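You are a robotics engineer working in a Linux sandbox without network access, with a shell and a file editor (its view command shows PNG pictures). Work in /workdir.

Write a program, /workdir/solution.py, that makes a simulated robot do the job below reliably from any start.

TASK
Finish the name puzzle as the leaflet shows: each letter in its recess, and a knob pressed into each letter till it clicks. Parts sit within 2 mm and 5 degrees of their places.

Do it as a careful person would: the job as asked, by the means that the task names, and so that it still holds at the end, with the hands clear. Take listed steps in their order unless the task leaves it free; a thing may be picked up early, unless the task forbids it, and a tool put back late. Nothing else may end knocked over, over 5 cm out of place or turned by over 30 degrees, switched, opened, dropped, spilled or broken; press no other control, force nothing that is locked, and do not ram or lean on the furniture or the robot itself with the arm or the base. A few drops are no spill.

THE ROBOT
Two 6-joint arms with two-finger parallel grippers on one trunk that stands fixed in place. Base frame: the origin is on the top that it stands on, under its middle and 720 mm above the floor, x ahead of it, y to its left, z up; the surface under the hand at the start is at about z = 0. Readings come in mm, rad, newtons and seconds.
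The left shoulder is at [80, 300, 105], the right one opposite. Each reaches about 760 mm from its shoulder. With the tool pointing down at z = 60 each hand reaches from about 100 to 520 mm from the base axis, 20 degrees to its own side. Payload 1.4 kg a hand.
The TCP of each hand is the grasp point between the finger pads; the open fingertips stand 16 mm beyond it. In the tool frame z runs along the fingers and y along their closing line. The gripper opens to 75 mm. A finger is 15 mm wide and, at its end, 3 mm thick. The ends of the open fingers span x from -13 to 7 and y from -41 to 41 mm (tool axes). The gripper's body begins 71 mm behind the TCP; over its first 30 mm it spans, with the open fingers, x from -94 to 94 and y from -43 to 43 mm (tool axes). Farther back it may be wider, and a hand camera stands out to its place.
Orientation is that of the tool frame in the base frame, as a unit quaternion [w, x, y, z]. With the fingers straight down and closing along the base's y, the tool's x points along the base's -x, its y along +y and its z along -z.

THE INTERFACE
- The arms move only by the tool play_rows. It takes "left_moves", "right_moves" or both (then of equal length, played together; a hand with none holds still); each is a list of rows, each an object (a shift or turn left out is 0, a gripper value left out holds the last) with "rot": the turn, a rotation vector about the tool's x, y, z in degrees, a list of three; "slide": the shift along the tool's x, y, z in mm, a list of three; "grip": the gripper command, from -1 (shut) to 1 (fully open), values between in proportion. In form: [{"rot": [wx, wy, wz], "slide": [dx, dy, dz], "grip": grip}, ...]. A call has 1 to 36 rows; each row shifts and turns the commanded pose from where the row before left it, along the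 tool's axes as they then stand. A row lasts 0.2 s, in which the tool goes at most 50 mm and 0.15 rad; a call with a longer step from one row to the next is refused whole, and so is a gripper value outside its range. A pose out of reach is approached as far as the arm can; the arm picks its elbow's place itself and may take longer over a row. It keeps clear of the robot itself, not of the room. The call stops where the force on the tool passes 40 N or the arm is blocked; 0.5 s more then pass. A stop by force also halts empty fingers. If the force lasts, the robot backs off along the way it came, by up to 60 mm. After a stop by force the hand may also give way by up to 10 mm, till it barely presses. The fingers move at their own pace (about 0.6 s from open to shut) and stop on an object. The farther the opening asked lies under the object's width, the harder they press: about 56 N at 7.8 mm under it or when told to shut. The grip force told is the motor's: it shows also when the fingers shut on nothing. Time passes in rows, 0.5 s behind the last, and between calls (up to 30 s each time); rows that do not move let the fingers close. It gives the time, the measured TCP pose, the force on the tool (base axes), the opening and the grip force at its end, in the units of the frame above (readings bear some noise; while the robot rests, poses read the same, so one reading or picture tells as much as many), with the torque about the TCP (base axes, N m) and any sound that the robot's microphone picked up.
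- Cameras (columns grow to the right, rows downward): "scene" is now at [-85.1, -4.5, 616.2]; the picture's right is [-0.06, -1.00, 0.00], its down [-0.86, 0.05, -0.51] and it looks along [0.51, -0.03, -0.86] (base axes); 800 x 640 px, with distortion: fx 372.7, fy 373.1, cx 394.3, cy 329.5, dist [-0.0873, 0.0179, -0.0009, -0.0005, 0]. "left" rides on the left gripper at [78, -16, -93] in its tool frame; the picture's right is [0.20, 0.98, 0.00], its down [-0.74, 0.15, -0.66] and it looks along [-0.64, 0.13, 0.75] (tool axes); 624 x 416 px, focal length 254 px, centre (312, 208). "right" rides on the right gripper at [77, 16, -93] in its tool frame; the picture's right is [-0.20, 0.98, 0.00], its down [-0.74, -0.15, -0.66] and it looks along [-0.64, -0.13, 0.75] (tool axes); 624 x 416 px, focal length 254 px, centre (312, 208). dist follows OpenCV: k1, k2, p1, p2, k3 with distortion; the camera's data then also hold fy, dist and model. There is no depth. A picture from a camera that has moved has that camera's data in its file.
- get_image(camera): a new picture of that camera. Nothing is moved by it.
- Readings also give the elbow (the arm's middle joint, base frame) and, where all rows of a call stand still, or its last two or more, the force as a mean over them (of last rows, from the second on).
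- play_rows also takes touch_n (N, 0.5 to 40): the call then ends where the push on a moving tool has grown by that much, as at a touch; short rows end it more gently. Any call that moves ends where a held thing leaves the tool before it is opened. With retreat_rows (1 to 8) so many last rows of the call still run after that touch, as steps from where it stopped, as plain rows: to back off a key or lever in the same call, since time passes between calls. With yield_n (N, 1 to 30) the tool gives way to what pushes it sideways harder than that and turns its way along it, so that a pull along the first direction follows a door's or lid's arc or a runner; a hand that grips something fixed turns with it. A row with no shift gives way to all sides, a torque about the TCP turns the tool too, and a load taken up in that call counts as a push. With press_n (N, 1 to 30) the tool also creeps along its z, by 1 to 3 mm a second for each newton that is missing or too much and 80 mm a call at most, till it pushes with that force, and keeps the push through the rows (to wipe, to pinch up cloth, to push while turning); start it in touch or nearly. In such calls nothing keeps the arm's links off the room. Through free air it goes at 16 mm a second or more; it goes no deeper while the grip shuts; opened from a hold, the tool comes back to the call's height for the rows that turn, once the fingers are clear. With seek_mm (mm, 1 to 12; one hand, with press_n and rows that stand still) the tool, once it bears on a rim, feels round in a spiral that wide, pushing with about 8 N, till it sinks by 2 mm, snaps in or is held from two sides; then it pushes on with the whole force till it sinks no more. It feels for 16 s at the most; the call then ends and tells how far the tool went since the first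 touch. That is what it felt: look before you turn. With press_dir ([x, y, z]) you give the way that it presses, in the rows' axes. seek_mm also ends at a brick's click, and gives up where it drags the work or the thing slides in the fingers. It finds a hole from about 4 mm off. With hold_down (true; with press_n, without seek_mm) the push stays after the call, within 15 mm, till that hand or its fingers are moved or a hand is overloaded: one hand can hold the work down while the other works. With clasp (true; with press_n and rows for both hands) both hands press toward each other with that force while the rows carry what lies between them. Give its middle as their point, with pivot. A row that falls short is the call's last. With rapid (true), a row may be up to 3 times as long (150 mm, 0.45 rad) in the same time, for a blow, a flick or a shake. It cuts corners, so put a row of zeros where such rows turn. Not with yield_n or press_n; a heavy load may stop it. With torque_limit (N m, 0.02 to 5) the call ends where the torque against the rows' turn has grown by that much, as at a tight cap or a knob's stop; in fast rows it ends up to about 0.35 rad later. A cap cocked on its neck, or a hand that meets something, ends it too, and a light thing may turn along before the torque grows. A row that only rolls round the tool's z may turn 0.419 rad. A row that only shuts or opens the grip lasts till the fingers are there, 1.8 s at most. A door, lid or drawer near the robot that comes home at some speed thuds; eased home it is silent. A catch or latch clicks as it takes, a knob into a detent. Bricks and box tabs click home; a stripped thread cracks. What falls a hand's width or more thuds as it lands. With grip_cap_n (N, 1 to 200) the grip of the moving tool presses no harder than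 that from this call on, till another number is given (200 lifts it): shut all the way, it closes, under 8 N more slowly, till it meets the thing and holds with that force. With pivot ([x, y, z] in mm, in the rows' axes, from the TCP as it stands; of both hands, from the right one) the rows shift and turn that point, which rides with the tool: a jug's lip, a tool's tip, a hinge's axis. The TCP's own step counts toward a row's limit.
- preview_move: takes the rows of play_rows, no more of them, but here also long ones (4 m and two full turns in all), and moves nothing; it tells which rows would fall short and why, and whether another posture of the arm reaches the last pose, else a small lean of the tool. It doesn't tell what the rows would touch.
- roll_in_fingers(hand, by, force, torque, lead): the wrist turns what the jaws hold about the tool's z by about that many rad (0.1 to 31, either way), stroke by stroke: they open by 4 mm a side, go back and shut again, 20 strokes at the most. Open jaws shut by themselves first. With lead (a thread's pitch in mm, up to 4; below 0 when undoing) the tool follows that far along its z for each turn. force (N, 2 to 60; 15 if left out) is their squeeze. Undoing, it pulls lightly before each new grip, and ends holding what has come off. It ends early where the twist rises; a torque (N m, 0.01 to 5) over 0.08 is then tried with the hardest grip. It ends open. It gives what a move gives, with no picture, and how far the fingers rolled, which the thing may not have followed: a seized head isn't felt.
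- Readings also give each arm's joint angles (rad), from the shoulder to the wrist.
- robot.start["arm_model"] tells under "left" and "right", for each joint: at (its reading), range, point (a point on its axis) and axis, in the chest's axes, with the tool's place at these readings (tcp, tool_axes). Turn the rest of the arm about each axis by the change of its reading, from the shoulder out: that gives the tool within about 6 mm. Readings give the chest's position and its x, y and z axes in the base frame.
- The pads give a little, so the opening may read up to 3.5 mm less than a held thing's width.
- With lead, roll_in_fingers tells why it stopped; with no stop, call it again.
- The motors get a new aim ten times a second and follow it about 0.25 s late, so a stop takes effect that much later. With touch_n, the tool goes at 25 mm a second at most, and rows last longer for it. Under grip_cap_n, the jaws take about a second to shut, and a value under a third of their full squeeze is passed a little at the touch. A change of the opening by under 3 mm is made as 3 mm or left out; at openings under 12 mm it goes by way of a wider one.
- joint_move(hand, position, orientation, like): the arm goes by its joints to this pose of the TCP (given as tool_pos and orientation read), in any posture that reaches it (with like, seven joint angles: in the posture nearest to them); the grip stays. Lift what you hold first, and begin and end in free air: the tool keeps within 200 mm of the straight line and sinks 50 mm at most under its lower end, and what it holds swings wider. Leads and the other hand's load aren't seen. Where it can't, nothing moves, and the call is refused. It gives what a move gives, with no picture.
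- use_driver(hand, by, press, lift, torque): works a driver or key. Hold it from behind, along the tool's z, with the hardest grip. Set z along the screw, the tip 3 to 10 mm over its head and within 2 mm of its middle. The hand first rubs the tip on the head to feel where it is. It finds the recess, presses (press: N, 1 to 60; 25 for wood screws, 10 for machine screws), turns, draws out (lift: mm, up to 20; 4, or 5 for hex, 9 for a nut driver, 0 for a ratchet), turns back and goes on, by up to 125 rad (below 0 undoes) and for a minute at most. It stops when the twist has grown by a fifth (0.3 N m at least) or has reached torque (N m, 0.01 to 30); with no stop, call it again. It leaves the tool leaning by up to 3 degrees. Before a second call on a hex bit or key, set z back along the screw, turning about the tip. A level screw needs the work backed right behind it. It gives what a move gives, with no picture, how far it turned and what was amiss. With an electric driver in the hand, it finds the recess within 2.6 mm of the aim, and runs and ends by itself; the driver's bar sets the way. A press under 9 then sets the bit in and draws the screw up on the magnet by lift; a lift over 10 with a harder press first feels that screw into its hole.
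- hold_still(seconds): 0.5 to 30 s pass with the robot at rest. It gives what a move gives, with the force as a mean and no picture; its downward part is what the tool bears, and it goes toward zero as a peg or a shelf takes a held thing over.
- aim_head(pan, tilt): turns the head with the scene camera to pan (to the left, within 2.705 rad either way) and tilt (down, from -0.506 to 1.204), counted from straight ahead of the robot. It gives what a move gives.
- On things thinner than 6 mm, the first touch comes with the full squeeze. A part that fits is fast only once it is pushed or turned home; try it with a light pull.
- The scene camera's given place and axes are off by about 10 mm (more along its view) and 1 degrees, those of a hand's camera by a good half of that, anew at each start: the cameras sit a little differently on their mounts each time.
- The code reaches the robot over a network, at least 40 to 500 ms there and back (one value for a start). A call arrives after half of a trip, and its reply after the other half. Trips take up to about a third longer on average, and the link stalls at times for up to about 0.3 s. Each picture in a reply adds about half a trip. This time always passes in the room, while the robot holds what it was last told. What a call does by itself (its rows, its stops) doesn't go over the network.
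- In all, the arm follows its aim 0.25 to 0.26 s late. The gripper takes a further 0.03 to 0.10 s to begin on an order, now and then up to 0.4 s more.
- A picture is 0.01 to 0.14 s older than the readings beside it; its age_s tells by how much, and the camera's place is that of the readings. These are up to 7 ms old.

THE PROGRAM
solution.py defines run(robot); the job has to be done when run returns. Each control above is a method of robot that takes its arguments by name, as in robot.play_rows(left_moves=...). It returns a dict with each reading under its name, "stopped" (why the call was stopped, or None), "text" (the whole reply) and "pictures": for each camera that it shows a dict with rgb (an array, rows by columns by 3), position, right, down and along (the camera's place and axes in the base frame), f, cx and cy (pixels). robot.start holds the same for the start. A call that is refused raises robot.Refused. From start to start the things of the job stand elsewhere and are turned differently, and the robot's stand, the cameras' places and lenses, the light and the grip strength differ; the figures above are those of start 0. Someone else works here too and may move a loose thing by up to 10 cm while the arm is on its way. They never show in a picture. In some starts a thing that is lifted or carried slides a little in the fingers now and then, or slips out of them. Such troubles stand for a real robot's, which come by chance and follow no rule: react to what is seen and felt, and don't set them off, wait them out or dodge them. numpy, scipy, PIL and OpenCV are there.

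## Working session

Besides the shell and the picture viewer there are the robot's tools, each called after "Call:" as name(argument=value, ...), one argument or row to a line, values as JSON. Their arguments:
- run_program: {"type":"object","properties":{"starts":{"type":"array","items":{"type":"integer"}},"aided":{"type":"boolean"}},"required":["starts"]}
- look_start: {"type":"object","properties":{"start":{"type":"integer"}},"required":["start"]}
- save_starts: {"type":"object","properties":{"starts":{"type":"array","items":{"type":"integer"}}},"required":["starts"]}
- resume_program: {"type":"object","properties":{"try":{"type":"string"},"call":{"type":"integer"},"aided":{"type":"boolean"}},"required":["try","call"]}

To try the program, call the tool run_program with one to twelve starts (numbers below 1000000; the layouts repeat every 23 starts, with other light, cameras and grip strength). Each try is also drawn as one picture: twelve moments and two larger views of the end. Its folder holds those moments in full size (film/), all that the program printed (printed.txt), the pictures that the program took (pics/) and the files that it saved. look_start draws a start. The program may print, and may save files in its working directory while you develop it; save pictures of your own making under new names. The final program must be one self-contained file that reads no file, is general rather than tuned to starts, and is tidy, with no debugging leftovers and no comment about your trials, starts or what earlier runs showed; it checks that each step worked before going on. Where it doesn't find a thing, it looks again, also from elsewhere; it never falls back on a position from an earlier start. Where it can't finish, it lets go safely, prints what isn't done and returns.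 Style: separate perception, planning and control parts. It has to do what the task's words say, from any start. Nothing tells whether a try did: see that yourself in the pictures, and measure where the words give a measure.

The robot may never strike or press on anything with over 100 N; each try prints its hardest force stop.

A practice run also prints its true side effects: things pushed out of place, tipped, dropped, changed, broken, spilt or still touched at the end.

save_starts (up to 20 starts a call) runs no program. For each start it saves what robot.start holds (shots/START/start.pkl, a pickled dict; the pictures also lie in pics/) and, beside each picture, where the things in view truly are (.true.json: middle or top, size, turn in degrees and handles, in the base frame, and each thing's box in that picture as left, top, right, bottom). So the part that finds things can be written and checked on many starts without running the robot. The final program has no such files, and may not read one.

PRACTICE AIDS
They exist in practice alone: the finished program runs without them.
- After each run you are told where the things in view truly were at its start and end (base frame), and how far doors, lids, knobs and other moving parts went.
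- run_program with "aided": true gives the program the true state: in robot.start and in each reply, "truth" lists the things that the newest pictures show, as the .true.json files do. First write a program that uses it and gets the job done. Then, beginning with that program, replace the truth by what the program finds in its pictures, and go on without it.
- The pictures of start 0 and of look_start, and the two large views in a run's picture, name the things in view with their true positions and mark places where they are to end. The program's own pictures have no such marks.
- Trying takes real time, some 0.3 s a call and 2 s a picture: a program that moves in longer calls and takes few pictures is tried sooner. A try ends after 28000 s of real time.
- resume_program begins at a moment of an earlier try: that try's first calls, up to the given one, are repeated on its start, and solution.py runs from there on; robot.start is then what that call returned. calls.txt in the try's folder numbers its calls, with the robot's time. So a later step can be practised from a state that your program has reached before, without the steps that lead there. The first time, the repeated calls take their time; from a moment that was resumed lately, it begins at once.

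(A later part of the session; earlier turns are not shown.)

```bash
cd /workdir && cat dev/src/50_planning.py dev/src/55_moves.py
```

```text
# ======================================================================================
# Planning: free room and paths
# ======================================================================================


RANDOM = np.random.default_rng(0)


class Obstacles:
    """Distances to the things on the table, which are kept as outlines with a height each."""
    CORNER = np.array([-120.0, -820.0])
    SHAPE = (1900, 660)

    def __init__(self, workplace, without=()):
        self.workplace = workplace
        layers = {}

        def add(outline, top):
            fill(layers.setdefault(top, np.ones(self.SHAPE, np.uint8)), outline - self.CORNER, 0)
        add(workplace.on_table(BASE_OUTLINE), BASE_TOP)
        add(workplace.on_table(STOPS_OUTLINE), STOP_TOP)
        for stand in STAND_PLACES:
            add(workplace.on_table(stand + STAND_OUTLINE), STOP_TOP)
        for part in workplace.parts:
            for outline, _, top in [] if part in without else part.solids():
                add(outline, 3.0 * np.ceil(top / 3 - 0.2))
        for outline in workplace.clutter:
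            add(outline, 45.0)
            add(outline.mean(0) + 0.75 * (outline - outline.mean(0)), 115.0)
        add(48 * circle(24), 700.0)
        for hand in HANDS:
            add(arm_foot(hand)[:2] + 52 * circle(24), 160.0)
        self.layers = {top: cv2.distanceTransform(free, cv2.DIST_L2, 5) for top, free in layers.items()}

    def to_things(self, points):
        cells = np.clip(np.nan_to_num(points[..., :2] - self.CORNER + 0.5), 0, np.array(self.SHAPE[::-1]) - 1).astype(int)
        gaps = []
        for top, distances in self.layers.items():
            beside, above = distances[cells[..., 1], cells[..., 0]], points[..., 2] - top
            gaps.append(np.where(beside > 0, np.hypot(beside, np.maximum(above, 0)), above))
        return np.min(gaps, axis=0)

    def to_floor(self, points):
        return points[..., 2] - np.minimum(self.workplace.floor(points, 2.0), BOARD_TOP)

    def to_shelf(self, points):
        back, z = carry(invert(self.workplace.base), points)[..., 1] - SHELF_FRONT, points[..., 2]
        level = np.maximum(np.maximum(SHELF_UNDERSIDE - z, z - SHELF_TOP), 0)
        leaflet = (z - SHELF_TOP) * np.sin(LEAFLET_LEAN) - back * np.cos(LEAFLET_LEAN)
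        return np.minimum(np.hypot(np.maximum(-back, 0), level), np.where(z > SHELF_TOP, leaflet, np.inf))

    def room(self, poses, balls):
        """The least distance of balls that ride on poses to anything."""
        points = carry(poses, balls[:, :3])
        gaps = np.minimum(np.minimum(self.to_things(points), self.to_floor(points)), self.to_shelf(points))
        return (gaps - balls[:, 3]).min(axis=-1)

    def room_of_arm(self, chain, joints, opening):
        """The room of the arm and of the hand, without its fingertips."""
        upper, fore, wrist, tool = chain.links(joints)
        hand_balls = np.vstack([body_balls(chain.hand), *finger_balls(opening).reshape(2, -1, 4)[:, -6:]])
        limb = carry(invert(upper) @ tool, hand_balls[:, :3])
        to_limb = np.hypot(length(limb[..., :2]), np.maximum(limb[..., 2] - UPPER_ARM, 0)) - hand_balls[:, 3] - 42
        return np.min([self.room(tool, hand_balls), self.room(wrist, WRIST_BALLS), self.room(fore, FOREARM_BALLS[1:]),
                       to_limb.min(axis=-1)], axis=0)

    def room_of_all(self, chain, joints, opening, load=NO_LOAD):
        """The room of the arm, its fingers, and the balls that cover its load."""
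        balls = np.vstack([finger_balls(opening), load])
        return np.minimum(self.room_of_arm(chain, joints, opening), self.room(chain.tool(joints), balls))


def joint_line(start, end, step):
    count = max(1, int(np.ceil(np.abs(end - start).max() / step)))
    return np.linspace(start, end, count + 1)


def joint_distance(start, end):
    return length((end - start) * [1.0, 1.0, 1.0, 0.6, 0.6, 0.35])


def plan_path(start, goal, room, margin):
    """Joint waypoints from start to goal with a margin of room, less only near the ends; or None."""
    at_ends = room(np.array([start, goal]))

    def advance(a, b):
        """The free part of the line from a to b."""
        line = joint_line(a, b, 0.02)
        allowed = np.minimum(at_ends[0] + 40 * joint_distance(line, start), at_ends[1] + 40 * joint_distance(line, goal))
        blocked = room(line) < np.minimum(margin, allowed - 1.5)
        return line[:max(1, blocked.argmax() - 3)] if blocked.any() else line

    def is_free(a, b):
        return np.array_equal(advance(a, b)[-1], b)

    def grow(tree, target):
        """Add a branch toward a target to a tree, which is a list of paths from its root."""
        path = min(tree, key=lambda path: joint_distance(path[-1], target))
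        line = advance(path[-1], target)
        if len(line) > 1:
            tree.append(path + [line[-1]])
            return tree[-1]
        return None

    def shortened(path):
        for _ in range(60):
            if len(path) > 2:
                first, last = np.sort(RANDOM.choice(len(path) - 1, 2, replace=False))
                a, b = (path[k] + RANDOM.uniform() * (path[k + 1] - path[k]) for k in (first, last))
                for trial in ([], [a], [b], [a, b]):
                    trial = [path[first], *trial, path[last + 1]]
                    if len(trial) <= last - first + 2 and all(map(is_free, trial, trial[1:])):
                        path = path[:first] + trial + path[last + 2:]
                        break
        return path
    if is_free(start, goal):
        return [start, goal]
    trees = [[start]], [[goal]]
    for attempt in range(700):
        spread = RANDOM.uniform(0.05, 0.25 + attempt / 500) * np.array([0.6, 1, 1, 1, 0.7, 0.5])
        target = start + RANDOM.uniform(-0.1, 1.1) * (goal - start) + spread * RANDOM.normal(size=6)
        branch = grow(trees[attempt % 2], np.clip(target, JOINT_LOW + 0.08, JOINT_HIGH - 0.08))
        other = branch and grow(trees[1 - attempt % 2], branch[-1])
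        if other and np.array_equal(other[-1], branch[-1]):
            path = branch + other[-2::-1]
            return shortened(path[::-1] if attempt % 2 else path)
    return None


# ======================================================================================
# Planning: viewpoints
# ======================================================================================


def viewpoints(arm, aims, distances, obstacles, margin, count):
    """Joints and camera poses from which a hand's camera looks down at one of some points."""
    chain, mount = arm.chain, arm.camera_on_tool
    tools = (turn(Z, RANDOM.uniform(-np.pi, np.pi, count)) @ FINGERS_DOWN
             @ turn(Y, RANDOM.uniform(-20 * DEG, 35 * DEG, count)) @ turn(X, RANDOM.uniform(-25 * DEG, 25 * DEG, count)))
    cameras = tools @ mount
    sights = cameras[:, :3, :3] @ unit(np.array([0.0, -0.33, 1.0]))
    cameras[:, :3, 3] = aims[RANDOM.integers(len(aims), size=count)] - sights * RANDOM.uniform(*distances, (count, 1))
    joints = chain.joints_for(cameras @ invert(mount))
    keep = (joint_room(joints) > 0.1) & (sights[:, 2] < -0.6)
    joints, cameras = joints[keep], cameras[keep]
    keep = obstacles.room_of_all(chain, joints, FULL_OPENING) > margin
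    return joints[keep], cameras[keep]


def coverage(lens, cameras, points, farthest):
    """Which points each camera would see, from near enough and steeply enough."""
    local = carry(invert(cameras), points)
    steep = place(cameras)[:, 2:] - points[:, 2] > 0.6 * length(local)
    return lens.shows(lens.project(local), 25) & (length(local) < farthest) & steep


def calibration_views(arm, obstacles, count):
    """Joints from which a hand sees much of the base, in postures that differ widely."""
    marks = carry(obstacles.workplace.base, [(u, v, 0) for u in np.linspace(-150, 150, 16) for v in (-28, 28)])
    joints, cameras = viewpoints(arm, marks, (170, 330), obstacles, 32, 4000)
    seen = coverage(arm.lens, cameras, marks, 380).sum(1)
    joints, seen = joints[seen >= 0.7 * seen.max(initial=1)], seen[seen >= 0.7 * seen.max(initial=1)]
    if not len(joints):
        return []
    chosen = [joints[seen.argmax()]]
    while len(chosen) < count:
        chosen.append(joints[np.min([joint_distance(joints, other) for other in chosen], axis=0).argmax()])
    tour = [chosen.pop(0)]
    while chosen:
        tour.append(chosen.pop(int(joint_distance(np.array(chosen), tour[-1]).argmin())))
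    return tour


def close_view(arms, part, obstacles):
    """The first of some arms that can see a part from near by and from above, with its joints; or None."""
    points = part.middle + 1.5 * (carry(part.pose, part.shell) - part.middle)
    for farthest, arm in itertools.product((220, 330), arms):
        joints, cameras = viewpoints(arm, part.middle[None], (140, farthest), obstacles, 16, 2500)
        keep = coverage(arm.lens, cameras, points, farthest + 70).all(axis=1)
        sights = place(cameras) - part.middle
        costs = length(sights) / 100 - 3 * unit(sights)[:, 2] + 0.5 * np.abs(joints[:, 5]) + RANDOM.uniform(0, 0.5, len(joints))
        if keep.any():
            return arm, joints[keep][costs[keep].argmin()]
    return None


def survey_cells(workplace, margin):
    """Points that cover the board, and the table within a margin of it."""
    (left, near), (right, far) = BOARD_OUTLINE[0] - margin, BOARD_OUTLINE[2] + [margin, 10]
    cells = carry(workplace.base, [(u, v, -6) for u in np.arange(left, right + 1, 20) for v in np.arange(far, near - 1, -20)])
    return cells[np.all([length(cells - arm_foot(hand)) > 85 for hand in HANDS], axis=0) & (length(cells) > 85)]


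def survey_views(arms, cells, obstacles):
    """Few views that show all the cells: each is an arm, its joints, and the middle of the cells that it adds."""
    options, seen = [], []
    for arm in arms:
        joints, cameras = viewpoints(arm, cells, (170, 290), obstacles, 20, 6000)
        options += [(arm, posture) for posture in joints]
        seen.append(coverage(arm.lens, cameras, cells, 310))
    seen, chosen = np.vstack(seen), []
    while seen.sum(1).max(initial=0) > 1:
        best = seen.sum(1).argmax()
        chosen.append((*options[best], cells[seen[best]].mean(axis=0)))
        cells, seen = cells[~seen[best]], seen[:, ~seen[best]]
    return chosen


def parking_joints(hand):
    """A posture out of the way, with the hand high and turned off to its own side."""
    return np.array([SIDE[hand] * 1.45, -0.25, 1.55, 1.2, 0.0, 0.0])


# ======================================================================================
# Planning: grasps, and moves from one place to another
# ======================================================================================

# Where a letter can be pinched: middle, direction of the closing line in degrees, width, and a cost.
PINCHES = {
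    "H": [(0, 0, 0, 46, 0), (0, 16, 0, 46, 0.5), (0, -16, 0, 46, 0.5), (15.5, 0, 90, 56, 0.7), (-15.5, 0, 90, 56, 0.7)],
    "A": [(-2.2, -20.8, 16.9, 49.8, 0.6), (2.2, -20.8, -16.9, 49.8, 0.6), (9.8, 0, 90, 56, 0.6), (-9.8, 0, 90, 56, 0.6)],
    "Z": [(0, 0, 90, 56, 0), (12, 0, 90, 56, 0.5), (-12, 0, 90, 56, 0.5), (0, 21, 0, 44, 0.9), (0, -21, 0, 44, 0.9)],
    "E": [(-2, 0, 90, 56, 0), (11, 0, 90, 56, 0.6), (-13, 0, 90, 56, 0.5), (-3, 0, 0, 36, 0.4),
          (0, 21.4, 0, 42, 0.9), (0, -21.4, 0, 42, 0.9)],
    "L": [(-12, 0, 0, 16, 0.3), (-12, 16, 0, 16, 1.0), (-12, 0, 90, 56, 0.2), (0, -20.4, 0, 40, 0.6),
          (10, -20.4, 90, 15.2, 1.1)]}
PINCH_DEPTH = 7.5
HOVER = 30.0


@dataclass(eq=False)
class Grasp:
    """A tool pose in a part's frame; the fingers come and go with a gap on each side."""
    tool: np.ndarray
    width: float
    gap: float
    cost: float
    exact: bool = True  # false where it will only do for laying the part down again


@dataclass
class Move:
    """One arm takes a part and brings it to its final place, or to one for a new grasp."""
    arm: object
    grasp: Grasp
    goal: np.ndarray  # a letter's pose at the end
    final: bool
    cost: float


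def letter_grasps(name):
    grasps = []
    for (x, y, direction, width, cost), flip, skew, tilt in itertools.product(
            PINCHES[name], (0, 180), (0, -12, 12), np.arange(-48, 37, 6) * DEG):
        tips = shift([x, y, LETTER_THICKNESS - PINCH_DEPTH + 6 * abs(np.sin(tilt))])
        tool = tips @ turn(Z, (direction + flip + skew - 90) * DEG) @ FINGERS_DOWN @ turn(Y, tilt) @ shift([-1.2, 0, -FINGER_END])
        grasps += [Grasp(tool, width, gap + 2 * bool(skew), cost + 5 * (tilt - 0.2) ** 2 + 1.5 * bool(skew) + extra,
                         exact=not skew and tilt > -15 * DEG) for gap, extra in ((7.5, 0), (4.0, 0.6))]
    return grasps


def posture_costs(chain, tools, openings, obstacles, rise):
    """How awkward tool poses are, when they are reached from a height above; inf where impossible."""
    joints = chain.joints_for(np.array([tools, raised(tools, rise / 2), raised(tools, rise)]))
    slack = joint_room(joints).min(axis=0)
    costs = np.full(len(tools), np.inf)
    for opening in np.unique(openings):
        chosen = (slack > 0.04) & (openings == opening)
        if chosen.any():
            arm_room = obstacles.room_of_arm(chain, joints[:, chosen], opening).min(axis=0)
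            finger_room = obstacles.room(tools[chosen], finger_balls(opening))
            cost = np.exp(-slack[chosen] / 0.12) + 3 * np.exp(-arm_room / 8) + 2 * np.exp(-finger_room / 2)
            costs[chosen] = np.where((arm_room > 4) & (finger_room > 1), cost, np.inf)
    return costs


def strain(arm, point):
    """The cost of fine work far from an arm's foot, where the arm gives most."""
    return max(length((point - arm_foot(arm.hand))[:2]) - 380, 0) ** 2 / 50 ** 2


def grasp_costs(chain, grasps, pose, obstacles, gap=None, rise=HOVER):
    """The costs of holding a part at a pose with each of some grasps."""
    openings = np.array([grasp.width + 2 * (gap or grasp.gap) for grasp in grasps])
    return posture_costs(chain, pose @ np.array([grasp.tool for grasp in grasps]), openings, obstacles, rise)


def free_spots(obstacles, radius):
    """Places on the board where a part can be laid down, those between the arms first."""
    grid = carry(obstacles.workplace.base, [(u, v, BOARD_TOP - BASE_TOP) for u in np.arange(-380, 381, 20)
                                            for v in np.arange(radius - 136, 30, 10)])
    spots = grid[obstacles.to_things(grid) > radius + 5]
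    awkward = np.max([length(spots - arm_foot(hand)) for hand in HANDS], axis=0) - np.minimum(obstacles.to_things(spots), 70)
    chosen = []
    for spot in spots[np.argsort(awkward)]:
        if len(chosen) < 8 and all(length(spot - other) > 38 for other in chosen):
            chosen.append(spot)
    return chosen


def best_of(grasps, costs, count):
    order = [k for k in np.argsort(costs)[:count] if np.isfinite(costs[k])]
    return [grasps[k] for k in order], costs[order]


def letter_pick_cost(arm, letter, obstacles):
    grasps = letter_grasps(letter.name)
    return (grasp_costs(arm.chain, grasps, letter.pose, obstacles) + [grasp.cost for grasp in grasps]).min()


def plan_letter(letter, arms, obstacles):
    """The possible moves of a letter: into its recess, or to a spot from where that can be done."""
    grasps = letter_grasps(letter.name)
    own = np.array([grasp.cost for grasp in grasps])
    inexact = np.array([0 if grasp.exact else np.inf for grasp in grasps])
    seats = [seat_pose(obstacles.workplace.base, letter.name) @ turn(Z, angle) for angle in (0, np.pi)[:1 + (letter.name in "HZ")]]
    picks = {arm: own + grasp_costs(arm.chain, grasps, letter.pose, obstacles) for arm in arms}
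    moves, endings = [], []
    for arm, seat in itertools.product(arms, seats):
        setting = own + inexact + grasp_costs(arm.chain, grasps, seat, obstacles, gap=3.0) + strain(arm, place(seat))
        moves += [Move(arm, grasp, seat, True, cost) for grasp, cost in zip(grasps, picks[arm] + setting)]
        endings.append((arm, *best_of(grasps, setting, 12)))
    if min(move.cost for move in moves) > 5:
        starts = [(arm, *best_of(grasps, picks[arm], 6)) for arm in arms]
        for spot, angle in itertools.product(free_spots(obstacles, 36), np.arange(0, 360, 45) * DEG):
            relay = shift(spot) @ turn(Z, angle)
            onward = min([(costs + grasp_costs(arm.chain, options, relay, obstacles)).min()
                          for arm, options, costs in endings if options], default=np.inf)
            for arm, options, costs in starts:
                if options and np.isfinite(onward):
                    costs = costs + grasp_costs(arm.chain, options, relay, obstacles, gap=3.0) + onward + 3
                    moves += [Move(arm, grasp, relay, False, cost) for grasp, cost in zip(options, costs)]
    return [move for move in moves if np.isfinite(move.cost)]


# A knob is taken by its head.  If it was lying, it is then swung into line with the fingers:
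# in a light grip, its tip is pushed against one of the stops around the base.
GOOD_SWING = 8 * DEG
SWING_SLACK = 10 * DEG
GOOD_HOLD = shift([0, 0, 11.5]) @ turn(Y, GOOD_SWING)
LOW_HOVER = 20.0


def is_in_line(held):
    return abs(swing_of(held) - GOOD_SWING) < SWING_SLACK


def attitudes(yaws, tilts, leans):
    """Tool attitudes: fingers down, turned, tilted about their closing line and leant along it."""
    yaw, tilt, lean = np.reshape(np.meshgrid(yaws, tilts, leans), (3, -1))
    return turn(Z, yaw) @ FINGERS_DOWN @ turn(X, lean) @ turn(Y, tilt)


def fingertips(opening):
    """The corners of the fingers' ends, in the tool frame."""
    corners = np.array([(x, y, FINGER_END) for x in (-4.8, 7.2) for y in (0, 2.6)])
    return np.vstack([finger_points(corners, side, opening) for side in (-1, 1)])


def knob_grasps(knob, workplace):
    """Ways to take a knob by its head, with the fingers as far down as the floor lets them."""
    head, axis = place(knob.pose), knob.pose[:3, 2]
    if axis[2] < -0.8:
        turns = attitudes(np.arange(0, 360, 15) * DEG, np.arange(-18, 1, 6) * DEG, np.array([0, -15, 15]) * DEG)
    else:
        yaws = np.arctan2(axis[1], axis[0]) + np.add.outer([0, 180], [0, -14, 14]).ravel() * DEG
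        turns = attitudes(yaws, np.arange(-40, 25, 8) * DEG, np.array([0, -10, 10, -18, 18, -25, 25, -31, 31]) * DEG)
    tools = shift(head) @ turns @ shift(-np.outer(1.2 - 8 * turns[:, 2, 0], X) - FINGER_END * Z)

    def depths(opening):
        tips = carry(tools, fingertips(opening))
        return np.minimum((tips[..., 2] - workplace.floor(tips, 1.5)).min(axis=1) / -tools[:, 2, 2], HEAD_RADIUS)
    shut, grasps = depths(2 * HEAD_RADIUS), []
    pegs = np.swapaxes(turns[:, :3, :3], 1, 2) @ axis
    costs = (3 * (1 + turns[:, 2, 2]) + 5 * np.abs(pegs[:, 1]) + 0.25 * np.maximum(5.5 - shut, 0) ** 2
             + np.abs(np.arctan2(pegs[:, 0], pegs[:, 2]) - GOOD_SWING))
    for gap, extra in ((7.0, 0), (3.5, 0.8)):
        depth = np.minimum(depths(2 * (HEAD_RADIUS + gap)), shut)
        for k in np.flatnonzero((depth > -0.2) & (shut > 2) & (np.abs(pegs[:, 1]) < 0.3)):
            tool = invert(knob.pose) @ tools[k] @ shift(depth[k] * Z)
            grasps.append(Grasp(tool, 2 * HEAD_RADIUS, gap, costs[k] + extra + 0.3 * (shut[k] - depth[k]), shut[k] > 2.8))
    return grasps


def knob_picks(arm, knob, obstacles, count):
    """An arm's best grasps of a knob, and their costs."""
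    grasps = knob_grasps(knob, obstacles.workplace)
    if not grasps:
        return [], np.zeros(0)
    costs = grasp_costs(arm.chain, grasps, raised(knob.pose, 2.5), obstacles, rise=LOW_HOVER)
    return best_of(grasps, costs + [grasp.cost for grasp in grasps], count)


def knob_pick_cost(arm, knob, obstacles):
    return knob_picks(arm, knob, obstacles, 1)[1].min(initial=np.inf)


def stop_faces(base):
    """Frames on the stops' outer faces, a little over the board, with x into the stop."""
    (end, side), height = STOPS_OUTLINE[2], BOARD_TOP + 3.5 - BASE_TOP
    faces = [(-end, v, 0) for v in (-22, 0, 22)] + [(u, -side, 90) for u in range(-140, 141, 20)]
    return np.array([base @ turn(Z, half) @ shift([u, v, height]) @ turn(Z, angle * DEG)
                     for u, v, angle in faces for half in (0, np.pi)])


def pivot_path(face, held, lean, shares):
    """Tool poses that swing a held knob upright about its tip, from a lean toward a face's x."""
    excess = swing_of(held) - GOOD_SWING
    leans = np.clip(excess, -lean, lean) * (1 - shares)
    tips = shift(np.outer(1.2 * np.abs(np.sin(leans)) - 2.7, X)) @ turn(Z, np.pi * (excess > 0)) @ FINGERS_DOWN
    return face @ (tips @ turn(Y, leans) @ shift(-KNOB_TIP * Z) @ turn(Y, excess * (shares - 1) - GOOD_SWING) @ shift(-place(held)))


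def plan_pivot(arm, held, obstacles):
    """The best way to swing a held knob: its cost, the face, and the lean to begin with."""
    best = (np.inf, None, None)
    faces = stop_faces(obstacles.workplace.base)
    faces = faces[obstacles.to_things(carry(faces, [(-16, 0, -3), (-28, 0, -3)])).min(axis=1) > 12]
    strains = np.array([strain(arm, spot) / 2 for spot in place(faces)])
    for lean, skew in itertools.product(np.array([46, 53, 60, 66]) * DEG, np.array([0, -25, 25]) * DEG):
        tools = pivot_path((faces @ turn(Z, skew))[:, None], held, lean, np.array([0, 0.5, 1])).reshape(-1, 4, 4)
        costs = posture_costs(arm.chain, tools, np.full(len(tools), 13.0), obstacles, 14).reshape(-1, 3).mean(axis=1)
        costs += strains + abs(skew) + ((lean - 46 * DEG) / (13 * DEG)) ** 2
        if costs.min(initial=np.inf) < best[0]:
            best = (costs.min(), faces[costs.argmin()] @ turn(Z, skew), lean)
    return best


def plan_insertion(arm, held, mouth, obstacles):
    """The cost of the best tool pose that has a held knob pressed into a hole, and that pose."""
    tools = standing_knob(mouth @ turn(Z, np.arange(0, 360, 10) * DEG)) @ invert(held)
    costs = posture_costs(arm.chain, tools, np.full(len(tools), 26.0), obstacles, HOVER) + strain(arm, place(mouth))
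    return costs.min(), tools[costs.argmin()]


def plan_knob(knob, mouth, arms, obstacles, count):
    """The best few moves of a knob for each arm: on to a hole, or to a spot for a better grasp."""
    endings = {arm: plan_insertion(arm, GOOD_HOLD, mouth, obstacles)[0] for arm in arms}
    relay, moves = 6 + min(endings.values()), []
    for arm in arms:
        for grasp, cost in zip(*knob_picks(arm, knob, obstacles, count)):
            held = invert(grasp.tool)
            onward = endings[arm] if grasp.exact else np.inf
            if onward < relay and not is_in_line(held):
                onward += plan_pivot(arm, held, obstacles)[0] + 1.5 * (swing_of(held) < 0)
            moves.append(Move(arm, grasp, None, onward < relay, cost + min(onward, relay)))
    return moves


def plan_laying(arm, obstacles):
    """The tool pose at which a held part lies on the board at a free spot; or None."""
    if isinstance(arm.part, Knob):
        tilt = np.copysign(np.pi / 2 - KNOB_DROOP, swing_of(arm.held)) - swing_of(arm.held)
    else:
        tilt = -swing_of(arm.held @ FINGERS_DOWN)
    turns = attitudes(np.arange(0, 360, 30) * DEG, [tilt, np.clip(tilt, -25 * DEG, 20 * DEG)], [0])
    shell = carry(arm.held, arm.part.shell)
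    lowest = carry(turns, np.vstack([shell, fingertips(arm.opening)]))[..., 2].min(axis=1)
    turns = shift(-at_height(carry(turns, shell.mean(axis=0)), lowest)) @ turns
    askew = np.abs(np.arcsin(turns[:, 2, 0]) + tilt)
    best = (np.inf, None)
    for rank, spot in enumerate(free_spots(obstacles, 34)):
        tools = shift(spot) @ turns
        costs = posture_costs(arm.chain, raised(tools, 3), np.full(len(tools), arm.opening + 10), obstacles, HOVER)
        costs += 8 * askew + 0.3 * rank + RANDOM.uniform(0, 0.5)
        best = min(best, (costs.min(), tools[costs.argmin()]), key=lambda option: option[0])
    return best[1]


def plan_push(part, arms, obstacles, pick_cost):
    """For a part that can't be taken as it lies: an arm, and where its shut fingers begin and end a push; or None."""
    floor = obstacles.workplace.floor
    balls, radii = carry(part.pose, part.balls[:, :3]), part.balls[:, 3]
    centre = np.average(balls, axis=0, weights=radii ** 3)
    turns = attitudes(np.arange(0, 360, 15) * DEG, np.array([0, -15, -30]) * DEG, np.array([0, -20, 20, -32, 32, -42, 42]) * DEG)
    best = (np.inf, None)
    for way in at_height(circle(12), 0):
        in_lane = np.abs((balls - centre) @ np.cross(Z, way)) < radii + 6
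        touch = centre - way * (3 + ((centre - balls) @ way + radii)[in_lane].max())
        for distance in (14, 28, 50):
            passing = at_height(balls, part.middle[2]) + np.multiply.outer(np.linspace(0.4, 1, 4) * distance, way)[:, None]
            if (obstacles.to_things(passing) < radii - 2).any() or floor(passing).max() > floor(balls).max():
                break
            pushed = replace(part, pose=shift(distance * way + (floor(centre + distance * way) - floor(centre)) * Z) @ part.pose)
            onward = min(pick_cost(arm, pushed, obstacles) for arm in arms) + distance / 25 + RANDOM.uniform(0, 0.5)
            if onward >= best[0]:
                continue
            stroke = touch + np.outer([-7, distance / 2, distance], way)
            tools = shift(stroke[:, None]) @ turns @ shift([-1.2, 0, -FINGER_END])
            tips = carry(tools, fingertips(0))
            tools = shift(np.outer((floor(tips, 1.5) - tips[..., 2]).max(axis=(0, 2)) + 2, Z)) @ tools
            for arm in arms:
                costs = posture_costs(arm.chain, tools.reshape(-1, 4, 4), np.zeros(3 * len(turns)), obstacles, LOW_HOVER)
                costs = costs.reshape(3, -1).mean(axis=0) + 3 * (1 + turns[:, 2, 2]) + 2 * np.abs(turns[:, :3, 0] @ way) + onward
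                if costs.min() < best[0]:
                    best = (costs.min(), (arm, *tools[[0, 2], costs.argmin()]))
    return best[1]
```

Call:
run_program(
  starts=[0],
)

```text
start 0: the program ran to its end; ended at 1550 s after 985 calls; force stops 0; side effects: none; picture: runs/021_start0/film.png
truly, at the start (base frame, mm): puzzle letter middle [239.0, -318.0, 14.0], turned -107.0 degrees; puzzle letter middle [197.0, -224.0, 14.0], turned 6.0 degrees; puzzle letter middle [204.0, 209.0, 14.0], turned 36.0 degrees; puzzle letter middle [158.0, -395.0, 14.0], turned 92.0 degrees; puzzle letter middle [331.0, 252.0, 14.0], turned 111.0 degrees; puzzle knob middle [377.0, 301.0, 12.0], turned 41.0 degrees; puzzle knob middle [199.0, 86.0, 12.0], turned -168.0 degrees; puzzle knob middle [306.0, 399.0, 6.0], turned -95.0 degrees; puzzle knob middle [353.0, -477.0, 6.0], turned -57.0 degrees; puzzle knob middle [369.0, -272.0, 12.0], turned -109.0 degrees; name puzzle base middle [295.0, -50.0, 12.0], turned -90.0 degrees; project board middle [275.0, -50.0, 8.0], turned -90.0 degrees; yellow t-shirt middle [140.0, 540.0, 32.0], its own corners (two of the hem, then the upper outer ends) [[144.0, 461.0, 1.0], [141.0, 533.0, 1.0], [244.0, 579.0, 1.0], [65.0, 479.0, 1.0]], the middle of its top edge [165.0, 634.0, 2.0], 21% lying open; leaflet middle [502.0, 41.0, 273.0], turned -89.0 degrees; dish of teal paint middle [710.0, 340.0, 148.0], turned 90.0 degrees; round gift tag middle [715.0, -288.0, 154.0], turned 90.0 degrees
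truly, at the end (base frame, mm): puzzle letter middle [295.0, 78.0, 21.0], turned -90.0 degrees; puzzle letter middle [295.0, 12.0, 21.0], turned -90.0 degrees; puzzle letter middle [295.0, -54.0, 21.0], turned -90.0 degrees; puzzle letter middle [295.0, -119.0, 21.0], turned -90.0 degrees; puzzle letter middle [293.0, -181.0, 23.0], turned -91.0 degrees; puzzle knob middle [295.0, -108.0, 34.0], turned -99.0 degrees; puzzle knob middle [295.0, 78.0, 34.0], turned 98.0 degrees; puzzle knob middle [310.0, 12.0, 34.0], turned -69.0 degrees; puzzle knob middle [295.0, -54.0, 34.0], turned 102.0 degrees; puzzle knob middle [369.0, -272.0, 12.0], turned -109.0 degrees; yellow t-shirt middle [140.0, 540.0, 32.0], its own corners (two of the hem, then the upper outer ends) [[144.0, 461.0, 1.0], [141.0, 533.0, 1.0], [244.0, 579.0, 1.0], [65.0, 479.0, 1.0]], the middle of its top edge [165.0, 634.0, 2.0], 21% lying open
Setback at the Z: the Z is not seen well in the fingers.
Setback at the L: the L is no longer where it was.
Setback at the L: the L is no longer where it was.
Setback at the L: the L is no longer where it was.
Setback at the L: the L is no longer where it was.
Setback at the L: the L is no longer where it was.
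Setback at the L: the L is no longer where it was.
Setback at the L: the L is not seen lying in its recess.
Setback at the L: the L is not seen lying in its recess.
Setback at the L: the L is no longer where it was.
Setback at the A: there is no place to swing the knob.
Setback at the Z: something is in the way of the fingers.
Not done: the L is not in its recess; the L has no knob.
```

```bash
cd /workdir && grep -v "      lower\|      guide\|      press" runs/021_start0/trace.txt | cut -c1-170 | head -230
```

```text
[2]    base 1.00 235 [-7.46 -3.83 -0.18 -0.46 -1.73  3.87]
[2]    base 1.00 190 [-14.64 -12.66   2.6   -0.3    0.15   3.73]
[2]    base 1.00 173 [-15.12 -16.75  -2.83  -1.1   -0.81   3.77]
[2]    base 1.00 246 [-16.04 -18.62   3.02  -0.65   0.25   3.74]
[2]    base 1.00 255 [-11.83 -12.22  -1.46  -0.73  -1.11   3.72]
[2]    base 1.00 254 [-8.12 -1.97 -5.78  0.61 -3.53  3.19]
[2]    base 1.00 262 [-12.44   2.66   5.47  -1.78  -2.77   3.48]
[2] calibrated right 7 [306.09 -52.34  18.  ] -90.08 0.41
[2]    base 1.00 221 [ -6.8  -14.28   4.57  -1.66  -0.28  -0.05]
[2]    base 1.00 210 [-11.19 -12.7   -2.52  -1.54   0.88   0.18]
[2]    base 1.00 200 [ -9.15 -10.62  -2.53  -1.96   0.18   0.19]
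[2]    base 1.00 197 [ -0.43 -14.21   6.66  -1.51  -1.41   0.14]
[2]    base 1.00 248 [ -6.98 -13.16  -1.96  -1.51   0.13   0.22]
[2]    base 1.00 213 [ -8.59 -10.5   -7.65  -1.19   0.79  -0.15]
[2]    base 0.99 271 [-10.95  -9.18  -2.11  -1.34   0.73   0.19]
[2] calibrated left 7 [305.56 -50.83  18.  ] -89.96 0.44
[2]    letter H [ 250.6  -320.04    4.54] -106.50 [-0.6  -0.74] 0.93 178
[2]    letter A [ 208.65 -225.84    4.74] 6.93 [1.99 0.56] 0.90 116
[2]    letter Z [216.56 209.79   4.19] 35.78 [ 3.37 -4.96] 0.77 127
[2]    letter L [343.34 254.15   4.61] 111.13 [-0.47 -2.05] 0.99 101
[4]    letter L [341.15 254.46   6.68] 111.40 [1.69 0.21] 0.96 123
[4]    knob 0.84 [208.96  87.51  11.65] [-0.68  0.72 -0.12] 0
[5]    letter E [ 165.86 -397.56    5.67] 91.98 [-0.07  1.83] 0.93 176
[5]    knob 0.74 [ 378.09 -272.6    11.65] [-0.97 -0.21 -0.12] 0
[6]    knob 0.70 [ 378.37 -274.34   11.65] [-0.97 -0.2  -0.12] 1
[6]    knob 0.49 [ 361.   -479.42    5.65] [ 0.99  0.   -0.12] 0
[7]    stands [0.   0.   0.   0.   0.42]
[7]    knob 0.53 [ 361.21 -479.36    5.65] [ 0.99 -0.02 -0.12] 1
[8]    knob 0.45 [ 381.74 -276.03   11.65] [-0.98 -0.17 -0.12] 1
[10]    knob 0.76 [387.12 301.61  11.65] [ 0.94 -0.32 -0.12] 0
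[11]    knob 0.40 [316.42 400.57   5.65] [-0.93 -0.35 -0.12] 0
[11] searched 0 ['H', 'A', 'Z', 'E', 'L'] [(0.84, array([209.,  88.,  12.])), (0.74, array([ 378., -273.,   12.])), (0.53, array([ 361., -479.,    6.])), (0.76, array([38
[11] checkpoint 65
[11] ===== do_letter H 208.90
[12]    letter H [ 248.48 -321.06    6.5 ] -107.11 [3.14 1.07] 0.97 126
[12]    stands [0.   0.   0.   0.26 0.  ]
[12]    move right True 4.27 46 7.50 -6.00
[13]    hover [-0.86  0.9  -0.03 -2.4   1.75 -0.24] 0.72 114
[13]    grip 45.10 46
[14]       held 0.60 74 [-0.56 -0.58  1.07 -1.28 -0.8   0.28]
[14]       held 0.58 76 [ 0.16 -0.73  0.39 -2.28 -1.43  0.23]
[15]       held 0.69 85 [-0.02  0.35 -0.47 -0.01  0.77 -0.25]
[15]       held 0.67 83 [ 0.1   0.34 -0.65 -0.1   0.85 -0.31]
[15]    base [ 0.35  0.36 -0.13 -0.05  0.3   0.03] 1.00 169
[16]       held 0.62 82 [ 0.5  -0.17  0.58 -0.51 -1.44 -0.3 ]
[16]       held 0.64 85 [ 0.53 -0.21  0.6  -0.69 -1.51 -0.4 ]
[16]    base [ 0.03  0.95  0.21  0.02  0.03 -0.  ] 1.00 120
[16]    left 11.38
[17]       held 0.68 88 [-0.76  0.04 -0.07  0.1   1.32  0.12]
[17]       held 0.68 84 [-0.82  0.06  0.06  0.22  1.24  0.22]
[17]    base [-0.04 -0.54 -0.1  -0.05  0.02 -0.02] 1.00 127
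[17]    left 0.03
[18]    recess H 0.89 90 [1.3  0.6  0.02 0.35 0.82 0.12] 0.52 1.66
[18] checkpoint 141
[18] ===== do_letter A 298.20
[19]    letter A [ 207.42 -225.35    5.33] 6.31 [1.32 1.42] 0.80 76
[19]    move right True 2.58 49.80 7.50 0.00
[20]    hover [ 0.69  2.   -0.02 -0.97  0.08 -0.43] 0.83 93
[20]    grip 48.50 49.80
[21]       held 0.79 61 [-1.59  0.11 -0.01 -0.28  1.39  0.47]
[21]       held 0.79 61 [-1.62  0.08  0.02 -0.33  1.4   0.47]
[22]       held 0.77 59 [ 0.25  0.14 -0.24 -0.27  0.1  -0.09]
[22]       held 0.77 59 [ 0.21  0.04 -0.22 -0.49  0.14 -0.21]
[22]    base [ 0.22  0.24 -0.28 -0.04  0.19 -0.05] 1.00 112
[23]       held 0.79 62 [-0.06 -0.09  0.12  0.12 -0.01  0.3 ]
[23]       held 0.81 63 [ 0.   -0.    0.06  0.3  -0.03  0.41]
[23]    base [ 0.08  0.73 -0.06 -0.08  0.12 -0.05] 1.00 90
[23]    left -0.50
[24]    recess A 0.95 84 [ 0.58  0.15 -0.14 -0.33  0.06 -0.03] 0.05 0.66
[24] checkpoint 181
[24] ===== do_letter Z 350.00
[25]    letter Z [211.75 208.37   9.99] -144.15 [1.47 0.6 ] 0.78 93
[25]    move left True 2.37 56 7.50 0.00
[26]    hover [-0.93  1.11 -2.9  -0.89  0.53 -0.05] 0.70 114
[26]    grip 55.00 56
[27]       held 0.59 77 [-0.33 -0.08  0.79 -0.14 -1.42 -0.09]
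[27]       held 0.58 75 [-0.38 -0.03  0.98 -1.51 -2.82 -1.09]
[28]       held 0.51 67 [ 0.44 -0.01 -0.51 -0.12  1.44 -0.37]
[28]       held 0.37 46 [  1.41   0.01 -14.01  -1.62  -4.82  -0.97]
[28]    base [-0.52 -1.06 -0.56 -0.04  0.   -0.07] 1.00 52
[29]       held 0.40 52 [ 0.18  0.   -0.43 -0.1  -0.88 -0.12]
[29]       held 0.34 42 [  1.5   -0.05 -13.91  -1.51  -7.85  -0.37]
[29] SETBACK the Z is not seen well in the fingers
[29]    laid -0.35 [202.68   8.58  29.59]
[29] checkpoint 221
[29] ===== do_letter Z 416.50
[30]    letter Z [206.03   9.65   2.67] 32.13 [ 6.47 -4.07] 0.62 78
[30]    move right True 1.44 56 7.50 6.00
[31]    hover [ 0.06  1.18  3.02  2.49  4.71 -1.88] 0.84 128
[31]    grip 55.20 56
[32]       held 0.76 89 [-2.25 -0.59  1.   -0.27  2.91  0.21]
[32]       held 0.76 89 [-2.31 -0.61  1.06 -0.28  2.98  0.23]
[33]       held 0.84 99 [ 1.15 -0.35 -0.57  0.14 -1.84 -0.23]
[33]       held 0.84 98 [ 1.21 -0.34 -0.65 -0.04 -1.93 -0.35]
[33]    base [ 0.41 -0.4   0.31  0.01 -0.03  0.01] 1.00 59
[34]       held 0.81 95 [-0.03 -0.02  0.07 -0.05 -0.01 -0.02]
[34]       held 0.83 97 [ 0.08  0.   -0.11 -0.49 -0.04 -0.27]
[34]    base [-0.81  0.16  0.25 -0.01 -0.01  0.06] 1.00 58
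[34]    left -1.87
[35]    recess Z 0.97 116 [ 1.93  0.58 -0.34 -0.15  0.14  0.47] -0.21 2.34
[35] checkpoint 262
[35] ===== do_letter E 480.00
[36]    letter E [ 166.9  -397.78    8.17] 91.78 [-2.5   1.14] 0.87 119
[36]    move right True 0.63 56 7.50 12.00
[37]    hover [ 0.29 -0.19 -0.89 -0.25 -1.84  0.09] 0.87 148
[37]    grip 55.00 56
[38]       held 0.83 116 [-1.08 -0.03  0.31  0.37  0.37  0.44]
[38]       held 0.84 117 [-1.2  -0.07  0.52  0.6   0.33  0.65]
[39]       held 0.71 99 [-0.31 -0.4   0.62  0.18 -1.04  0.17]
[39]       held 0.71 99 [-0.42 -0.36  0.82  0.62 -1.2   0.44]
[39]    base [ 0.41 -0.99  0.66 -0.01 -0.06  0.04] 1.00 39
[40]       held 0.69 97 [-0.06  0.09  0.02  0.14  0.36 -0.06]
[40]       held 0.69 97 [-0.1   0.1   0.09  0.3   0.32  0.04]
[40]    base [-0.2   0.12  0.23  0.01 -0.02  0.09] 1.00 33
[40]    left -0.68
[41]    recess E 0.84 102 [ 1.86 -0.76  0.36 -0.27 -1.44  0.49] 1.01 1.93
[41] checkpoint 305
[41] ===== do_letter L 538.70
[42]    knob 0.86 [386.14 302.82  11.65] [ 0.94 -0.31 -0.12] 1
[43]    letter L [341.41 249.1    4.94] 113.73 [-9.94  3.36] 0.73 47
[43]    knob 0.86 [387.08 302.1   11.65] [ 0.94 -0.31 -0.12] 1
[43]    knob 0.67 [315.21 400.97   5.65] [-0.9  -0.43 -0.12] 1
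[43] searched 9 ['H', 'A', 'Z', 'E', 'L'] [(0.84, array([209.,  88.,  12.])), (0.74, array([ 378., -273.,   12.])), (0.53, array([ 361., -479.,    6.])), (0.86, array([38
[43] SETBACK the L is no longer where it was
[43] checkpoint 312
[43] ===== do_letter L 566.30
[44]    knob 0.60 [387.03 300.52  11.65] [ 0.94 -0.31 -0.12] 1
[45]    stands [0.24 0.   0.26 0.   0.  ]
[45]    knob 0.76 [386.08 302.18  11.65] [ 0.94 -0.31 -0.12] 1
[45]    knob 0.62 [313.58 401.51   5.65] [-0.88 -0.46 -0.12] 1
[46]    stands [0.27 0.   0.   0.   0.  ]
[46]    knob 0.46 [314.18 399.93   5.65] [-0.86 -0.49 -0.12] 1
[47]    letter L [340.54 253.53   3.3 ] 111.70 [3.2  0.79] 0.92 114
[47]    knob 0.54 [207.75  84.93  11.65] [-0.68  0.72 -0.12] 1
[47] searched 7 ['H', 'A', 'Z', 'E', 'L'] [(0.84, array([209.,  88.,  12.])), (0.74, array([ 378., -273.,   12.])), (0.53, array([ 361., -479.,    6.])), (0.86, array([38
[47] SETBACK the L is no longer where it was
[47] checkpoint 320
[47] ===== do_letter L 586.50
[48]    stands [0.   0.   0.36 0.   0.  ]
[49]    letter L [341.29 251.43   6.66] 110.79 [2.92 1.09] 1.00 56
[49] searched 10 ['H', 'A', 'Z', 'E', 'L'] [(0.84, array([209.,  88.,  12.])), (0.74, array([ 378., -273.,   12.])), (0.53, array([ 361., -479.,    6.])), (0.86, array([3
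[49] SETBACK the L is no longer where it was
[49] checkpoint 325
[49] ===== do_letter L 605.40
[50]    knob 0.75 [386.64 301.34  11.65] [ 0.95 -0.3  -0.12] 1
[51]    letter L [340.51 251.36   4.33] 111.14 [-1.6  -0.58] 0.98 125
[51]    stands [0.26 0.24 0.   0.   0.  ]
[51]    knob 0.54 [313.14 400.75   5.65] [-0.87 -0.48 -0.12] 1
[51] searched 10 ['H', 'A', 'Z', 'E', 'L'] [(0.84, array([209.,  88.,  12.])), (0.74, array([ 378., -273.,   12.])), (0.53, array([ 361., -479.,    6.])), (0.86, array([3
[51] SETBACK the L is no longer where it was
[51] checkpoint 330
[51] ===== do_letter L 621.60
[52]    knob 0.78 [386.84 300.66  11.65] [ 0.94 -0.31 -0.12] 1
[53]    stands [0.   0.42 0.   0.   0.  ]
[54]    knob 0.76 [388.03 302.5   11.65] [ 0.94 -0.31 -0.12] 1
[55]    letter L [342.12 251.12   6.15] 110.95 [-3.9  -1.37] 0.81 73
[55]    knob 0.85 [387.85 301.58  11.65] [ 0.94 -0.31 -0.12] 1
[55] searched 8 ['H', 'A', 'Z', 'E', 'L'] [(0.84, array([209.,  88.,  12.])), (0.74, array([ 378., -273.,   12.])), (0.53, array([ 361., -479.,    6.])), (0.86, array([38
[55] SETBACK the L is no longer where it was
[55] checkpoint 339
[55] ===== do_letter L 646.50
[56]    knob 0.60 [386.41 302.03  11.65] [ 0.94 -0.31 -0.12] 1
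[57]    letter L [340.74 251.15   5.16] 111.91 [-1.44 -1.96] 0.98 131
[57]    stands [0.39 0.31 0.   0.   0.  ]
[57]    knob 0.66 [208.38  81.41  11.65] [-0.68  0.72 -0.12] 1
[57]    knob 0.60 [385.95 301.37  11.65] [ 0.94 -0.33 -0.12] 1
[57]    knob 0.58 [314.24 400.45   5.65] [-0.89 -0.45 -0.12] 1
[57] searched 11 ['H', 'A', 'Z', 'E', 'L'] [(0.84, array([209.,  88.,  12.])), (0.74, array([ 378., -273.,   12.])), (0.53, array([ 361., -479.,    6.])), (0.86, array([3
[57] SETBACK the L is no longer where it was
[57] checkpoint 344
[57] ===== do_letter L 666.00
[58]    letter L [341.78 252.44   7.26] 110.96 [ 0.13 -1.87] 0.90 89
[58]    stands [0.   0.15 0.33 0.   0.  ]
[58]    knob 0.64 [388.13 302.81  11.65] [ 0.94 -0.31 -0.12] 1
[58]    move left False 5.39 56 7.50 24.00
[59]    hover [-0.48  0.6  -0.6   0.57 -0.81  0.  ] 0.91 82
[59]    grip 55.20 56
[60]       held 0.98 62 [-1.24  0.08  1.14 -0.25 -0.08  0.15]
[60]       held 0.98 62 [-1.14 -0.02  1.14 -0.69 -0.36 -0.11]
[60]    laid -1.10 [208.77 -27.57  31.87]
[60] checkpoint 374
[60] ===== do_letter L 718.70
[61]    letter L [208.74 -30.33   6.52] -134.75 [-0.93 -0.55] 0.99 126
[61]    move right True 1.73 56 7.50 0.00
[62]    hover [-0.93  1.42 -1.2   0.68  0.62 -0.4 ] 0.99 111
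[62]    grip 55.20 56
[63]       held 0.73 66 [-1.08 -0.16  1.16 -0.32 -0.38 -0.34]
[63]       held 0.81 76 [-1.72  0.33  2.03 -2.97 -0.53 -2.08]
[64]       held 0.84 79 [-0.05  0.06  0.06 -0.18 -0.27  0.  ]
[64]       held 0.84 79 [-0.08  0.06  0.13 -0.31 -0.32 -0.08]
[64]    base [ 0.  0.  0.  0.  0. -0.] 0.00 0
[65]       held 0.83 79 [-0.31  0.03  0.53 -0.08 -0.05 -0.09]
[65]       held 0.83 79 [-0.37  0.03  0.62 -0.14 -0.08 -0.15]
[65]    base [ 0.  0.  0.  0.  0. -0.] 0.00 0
[65]    left 0.40
[66]    recess L 0.88 76 [ 4.22  1.61  3.03  0.49 -3.09 -2.58] 3.96 5.27
[66] SETBACK the L is not seen lying in its recess
[66] checkpoint 434
[66] ===== do_letter L 797.80
[67]    recess L 0.67 35 [ 3.21  1.57  1.2  -0.45  0.74 -1.36] 1.68 4.61
[67]    letter L [ 308.47 -183.66   12.98] -90.71 [-5.1  -6.38] 0.58 61
[67]    move right True 3.44 40 7.50 -6.00
[68]    hover [ 1.06 -0.86  2.25  3.82 -0.43 -0.81] 0.72 78
[68]    grip 39.80 40
[69]       held 0.68 50 [-2.5   0.02  1.17  1.74 -2.32 -0.67]
[69]       held 0.86 61 [-1.87  0.79  0.04  5.41 -2.26 -0.73]
[70]       held 0.83 59 [-0.05  0.2   0.08  0.27 -0.02  0.14]
[70]       held 0.83 59 [-0.01  0.32  0.04  0.55 -0.05  0.28]
[70]    base [ 0.08  0.07  0.06 -0.   -0.    0.  ] 1.00 15
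[71]       held 0.86 61 [ 0.4   0.21 -0.48  0.1   0.04  0.07]
[71]       held 0.86 61 [ 0.54  0.27 -0.67  0.22  0.08  0.12]
[71]    base [ 0.  0.  0. -0. -0.  0.] 0.00 0
[71]    left 2.18
[72]    recess L 0.93 84 [ 1.05 -1.61  0.09 -5.49  0.93 -1.33] 3.00 1.96
[72] SETBACK the L is not seen lying in its recess
[72] checkpoint 490
[72] ===== do_letter L 854.30
[73]    recess L 0.52 27 [ 1.21 -2.84 -1.59 -1.7   0.54 -0.77] -0.58 2.92
[74]    letter L [ 302.96 -182.68   12.53] -90.91 [2.97 3.33] 0.59 53
[74]    knob 0.79 [ 379.76 -273.18   11.65] [-0.97 -0.23 -0.12] 1
[74] searched 8 ['H', 'A', 'Z', 'E', 'L'] [(0.84, array([209.,  88.,  12.])), (0.53, array([ 361., -479.,    6.])), (0.86, array([387., 302.,  12.])), (0.67, array([315.,
[74] SETBACK the L is no longer where it was
[74] checkpoint 499
[74] ===== do_knob H 889.70
[75]    knob 0.90 [208.74  87.07  11.65] [-0.67  0.73 -0.12] 0
[75]    move left True 2.80 7.00 83.00 [ 0. -0.] [ 1.2 -0.   9.5]
[76]       again 0.82 84 0.86
[76]    hover [ 0.36  1.08 -2.14 -0.23 -1.9  -0.  ]
[76]    touch 1.86 5.00
[76]    grip 11.50 13.00
```

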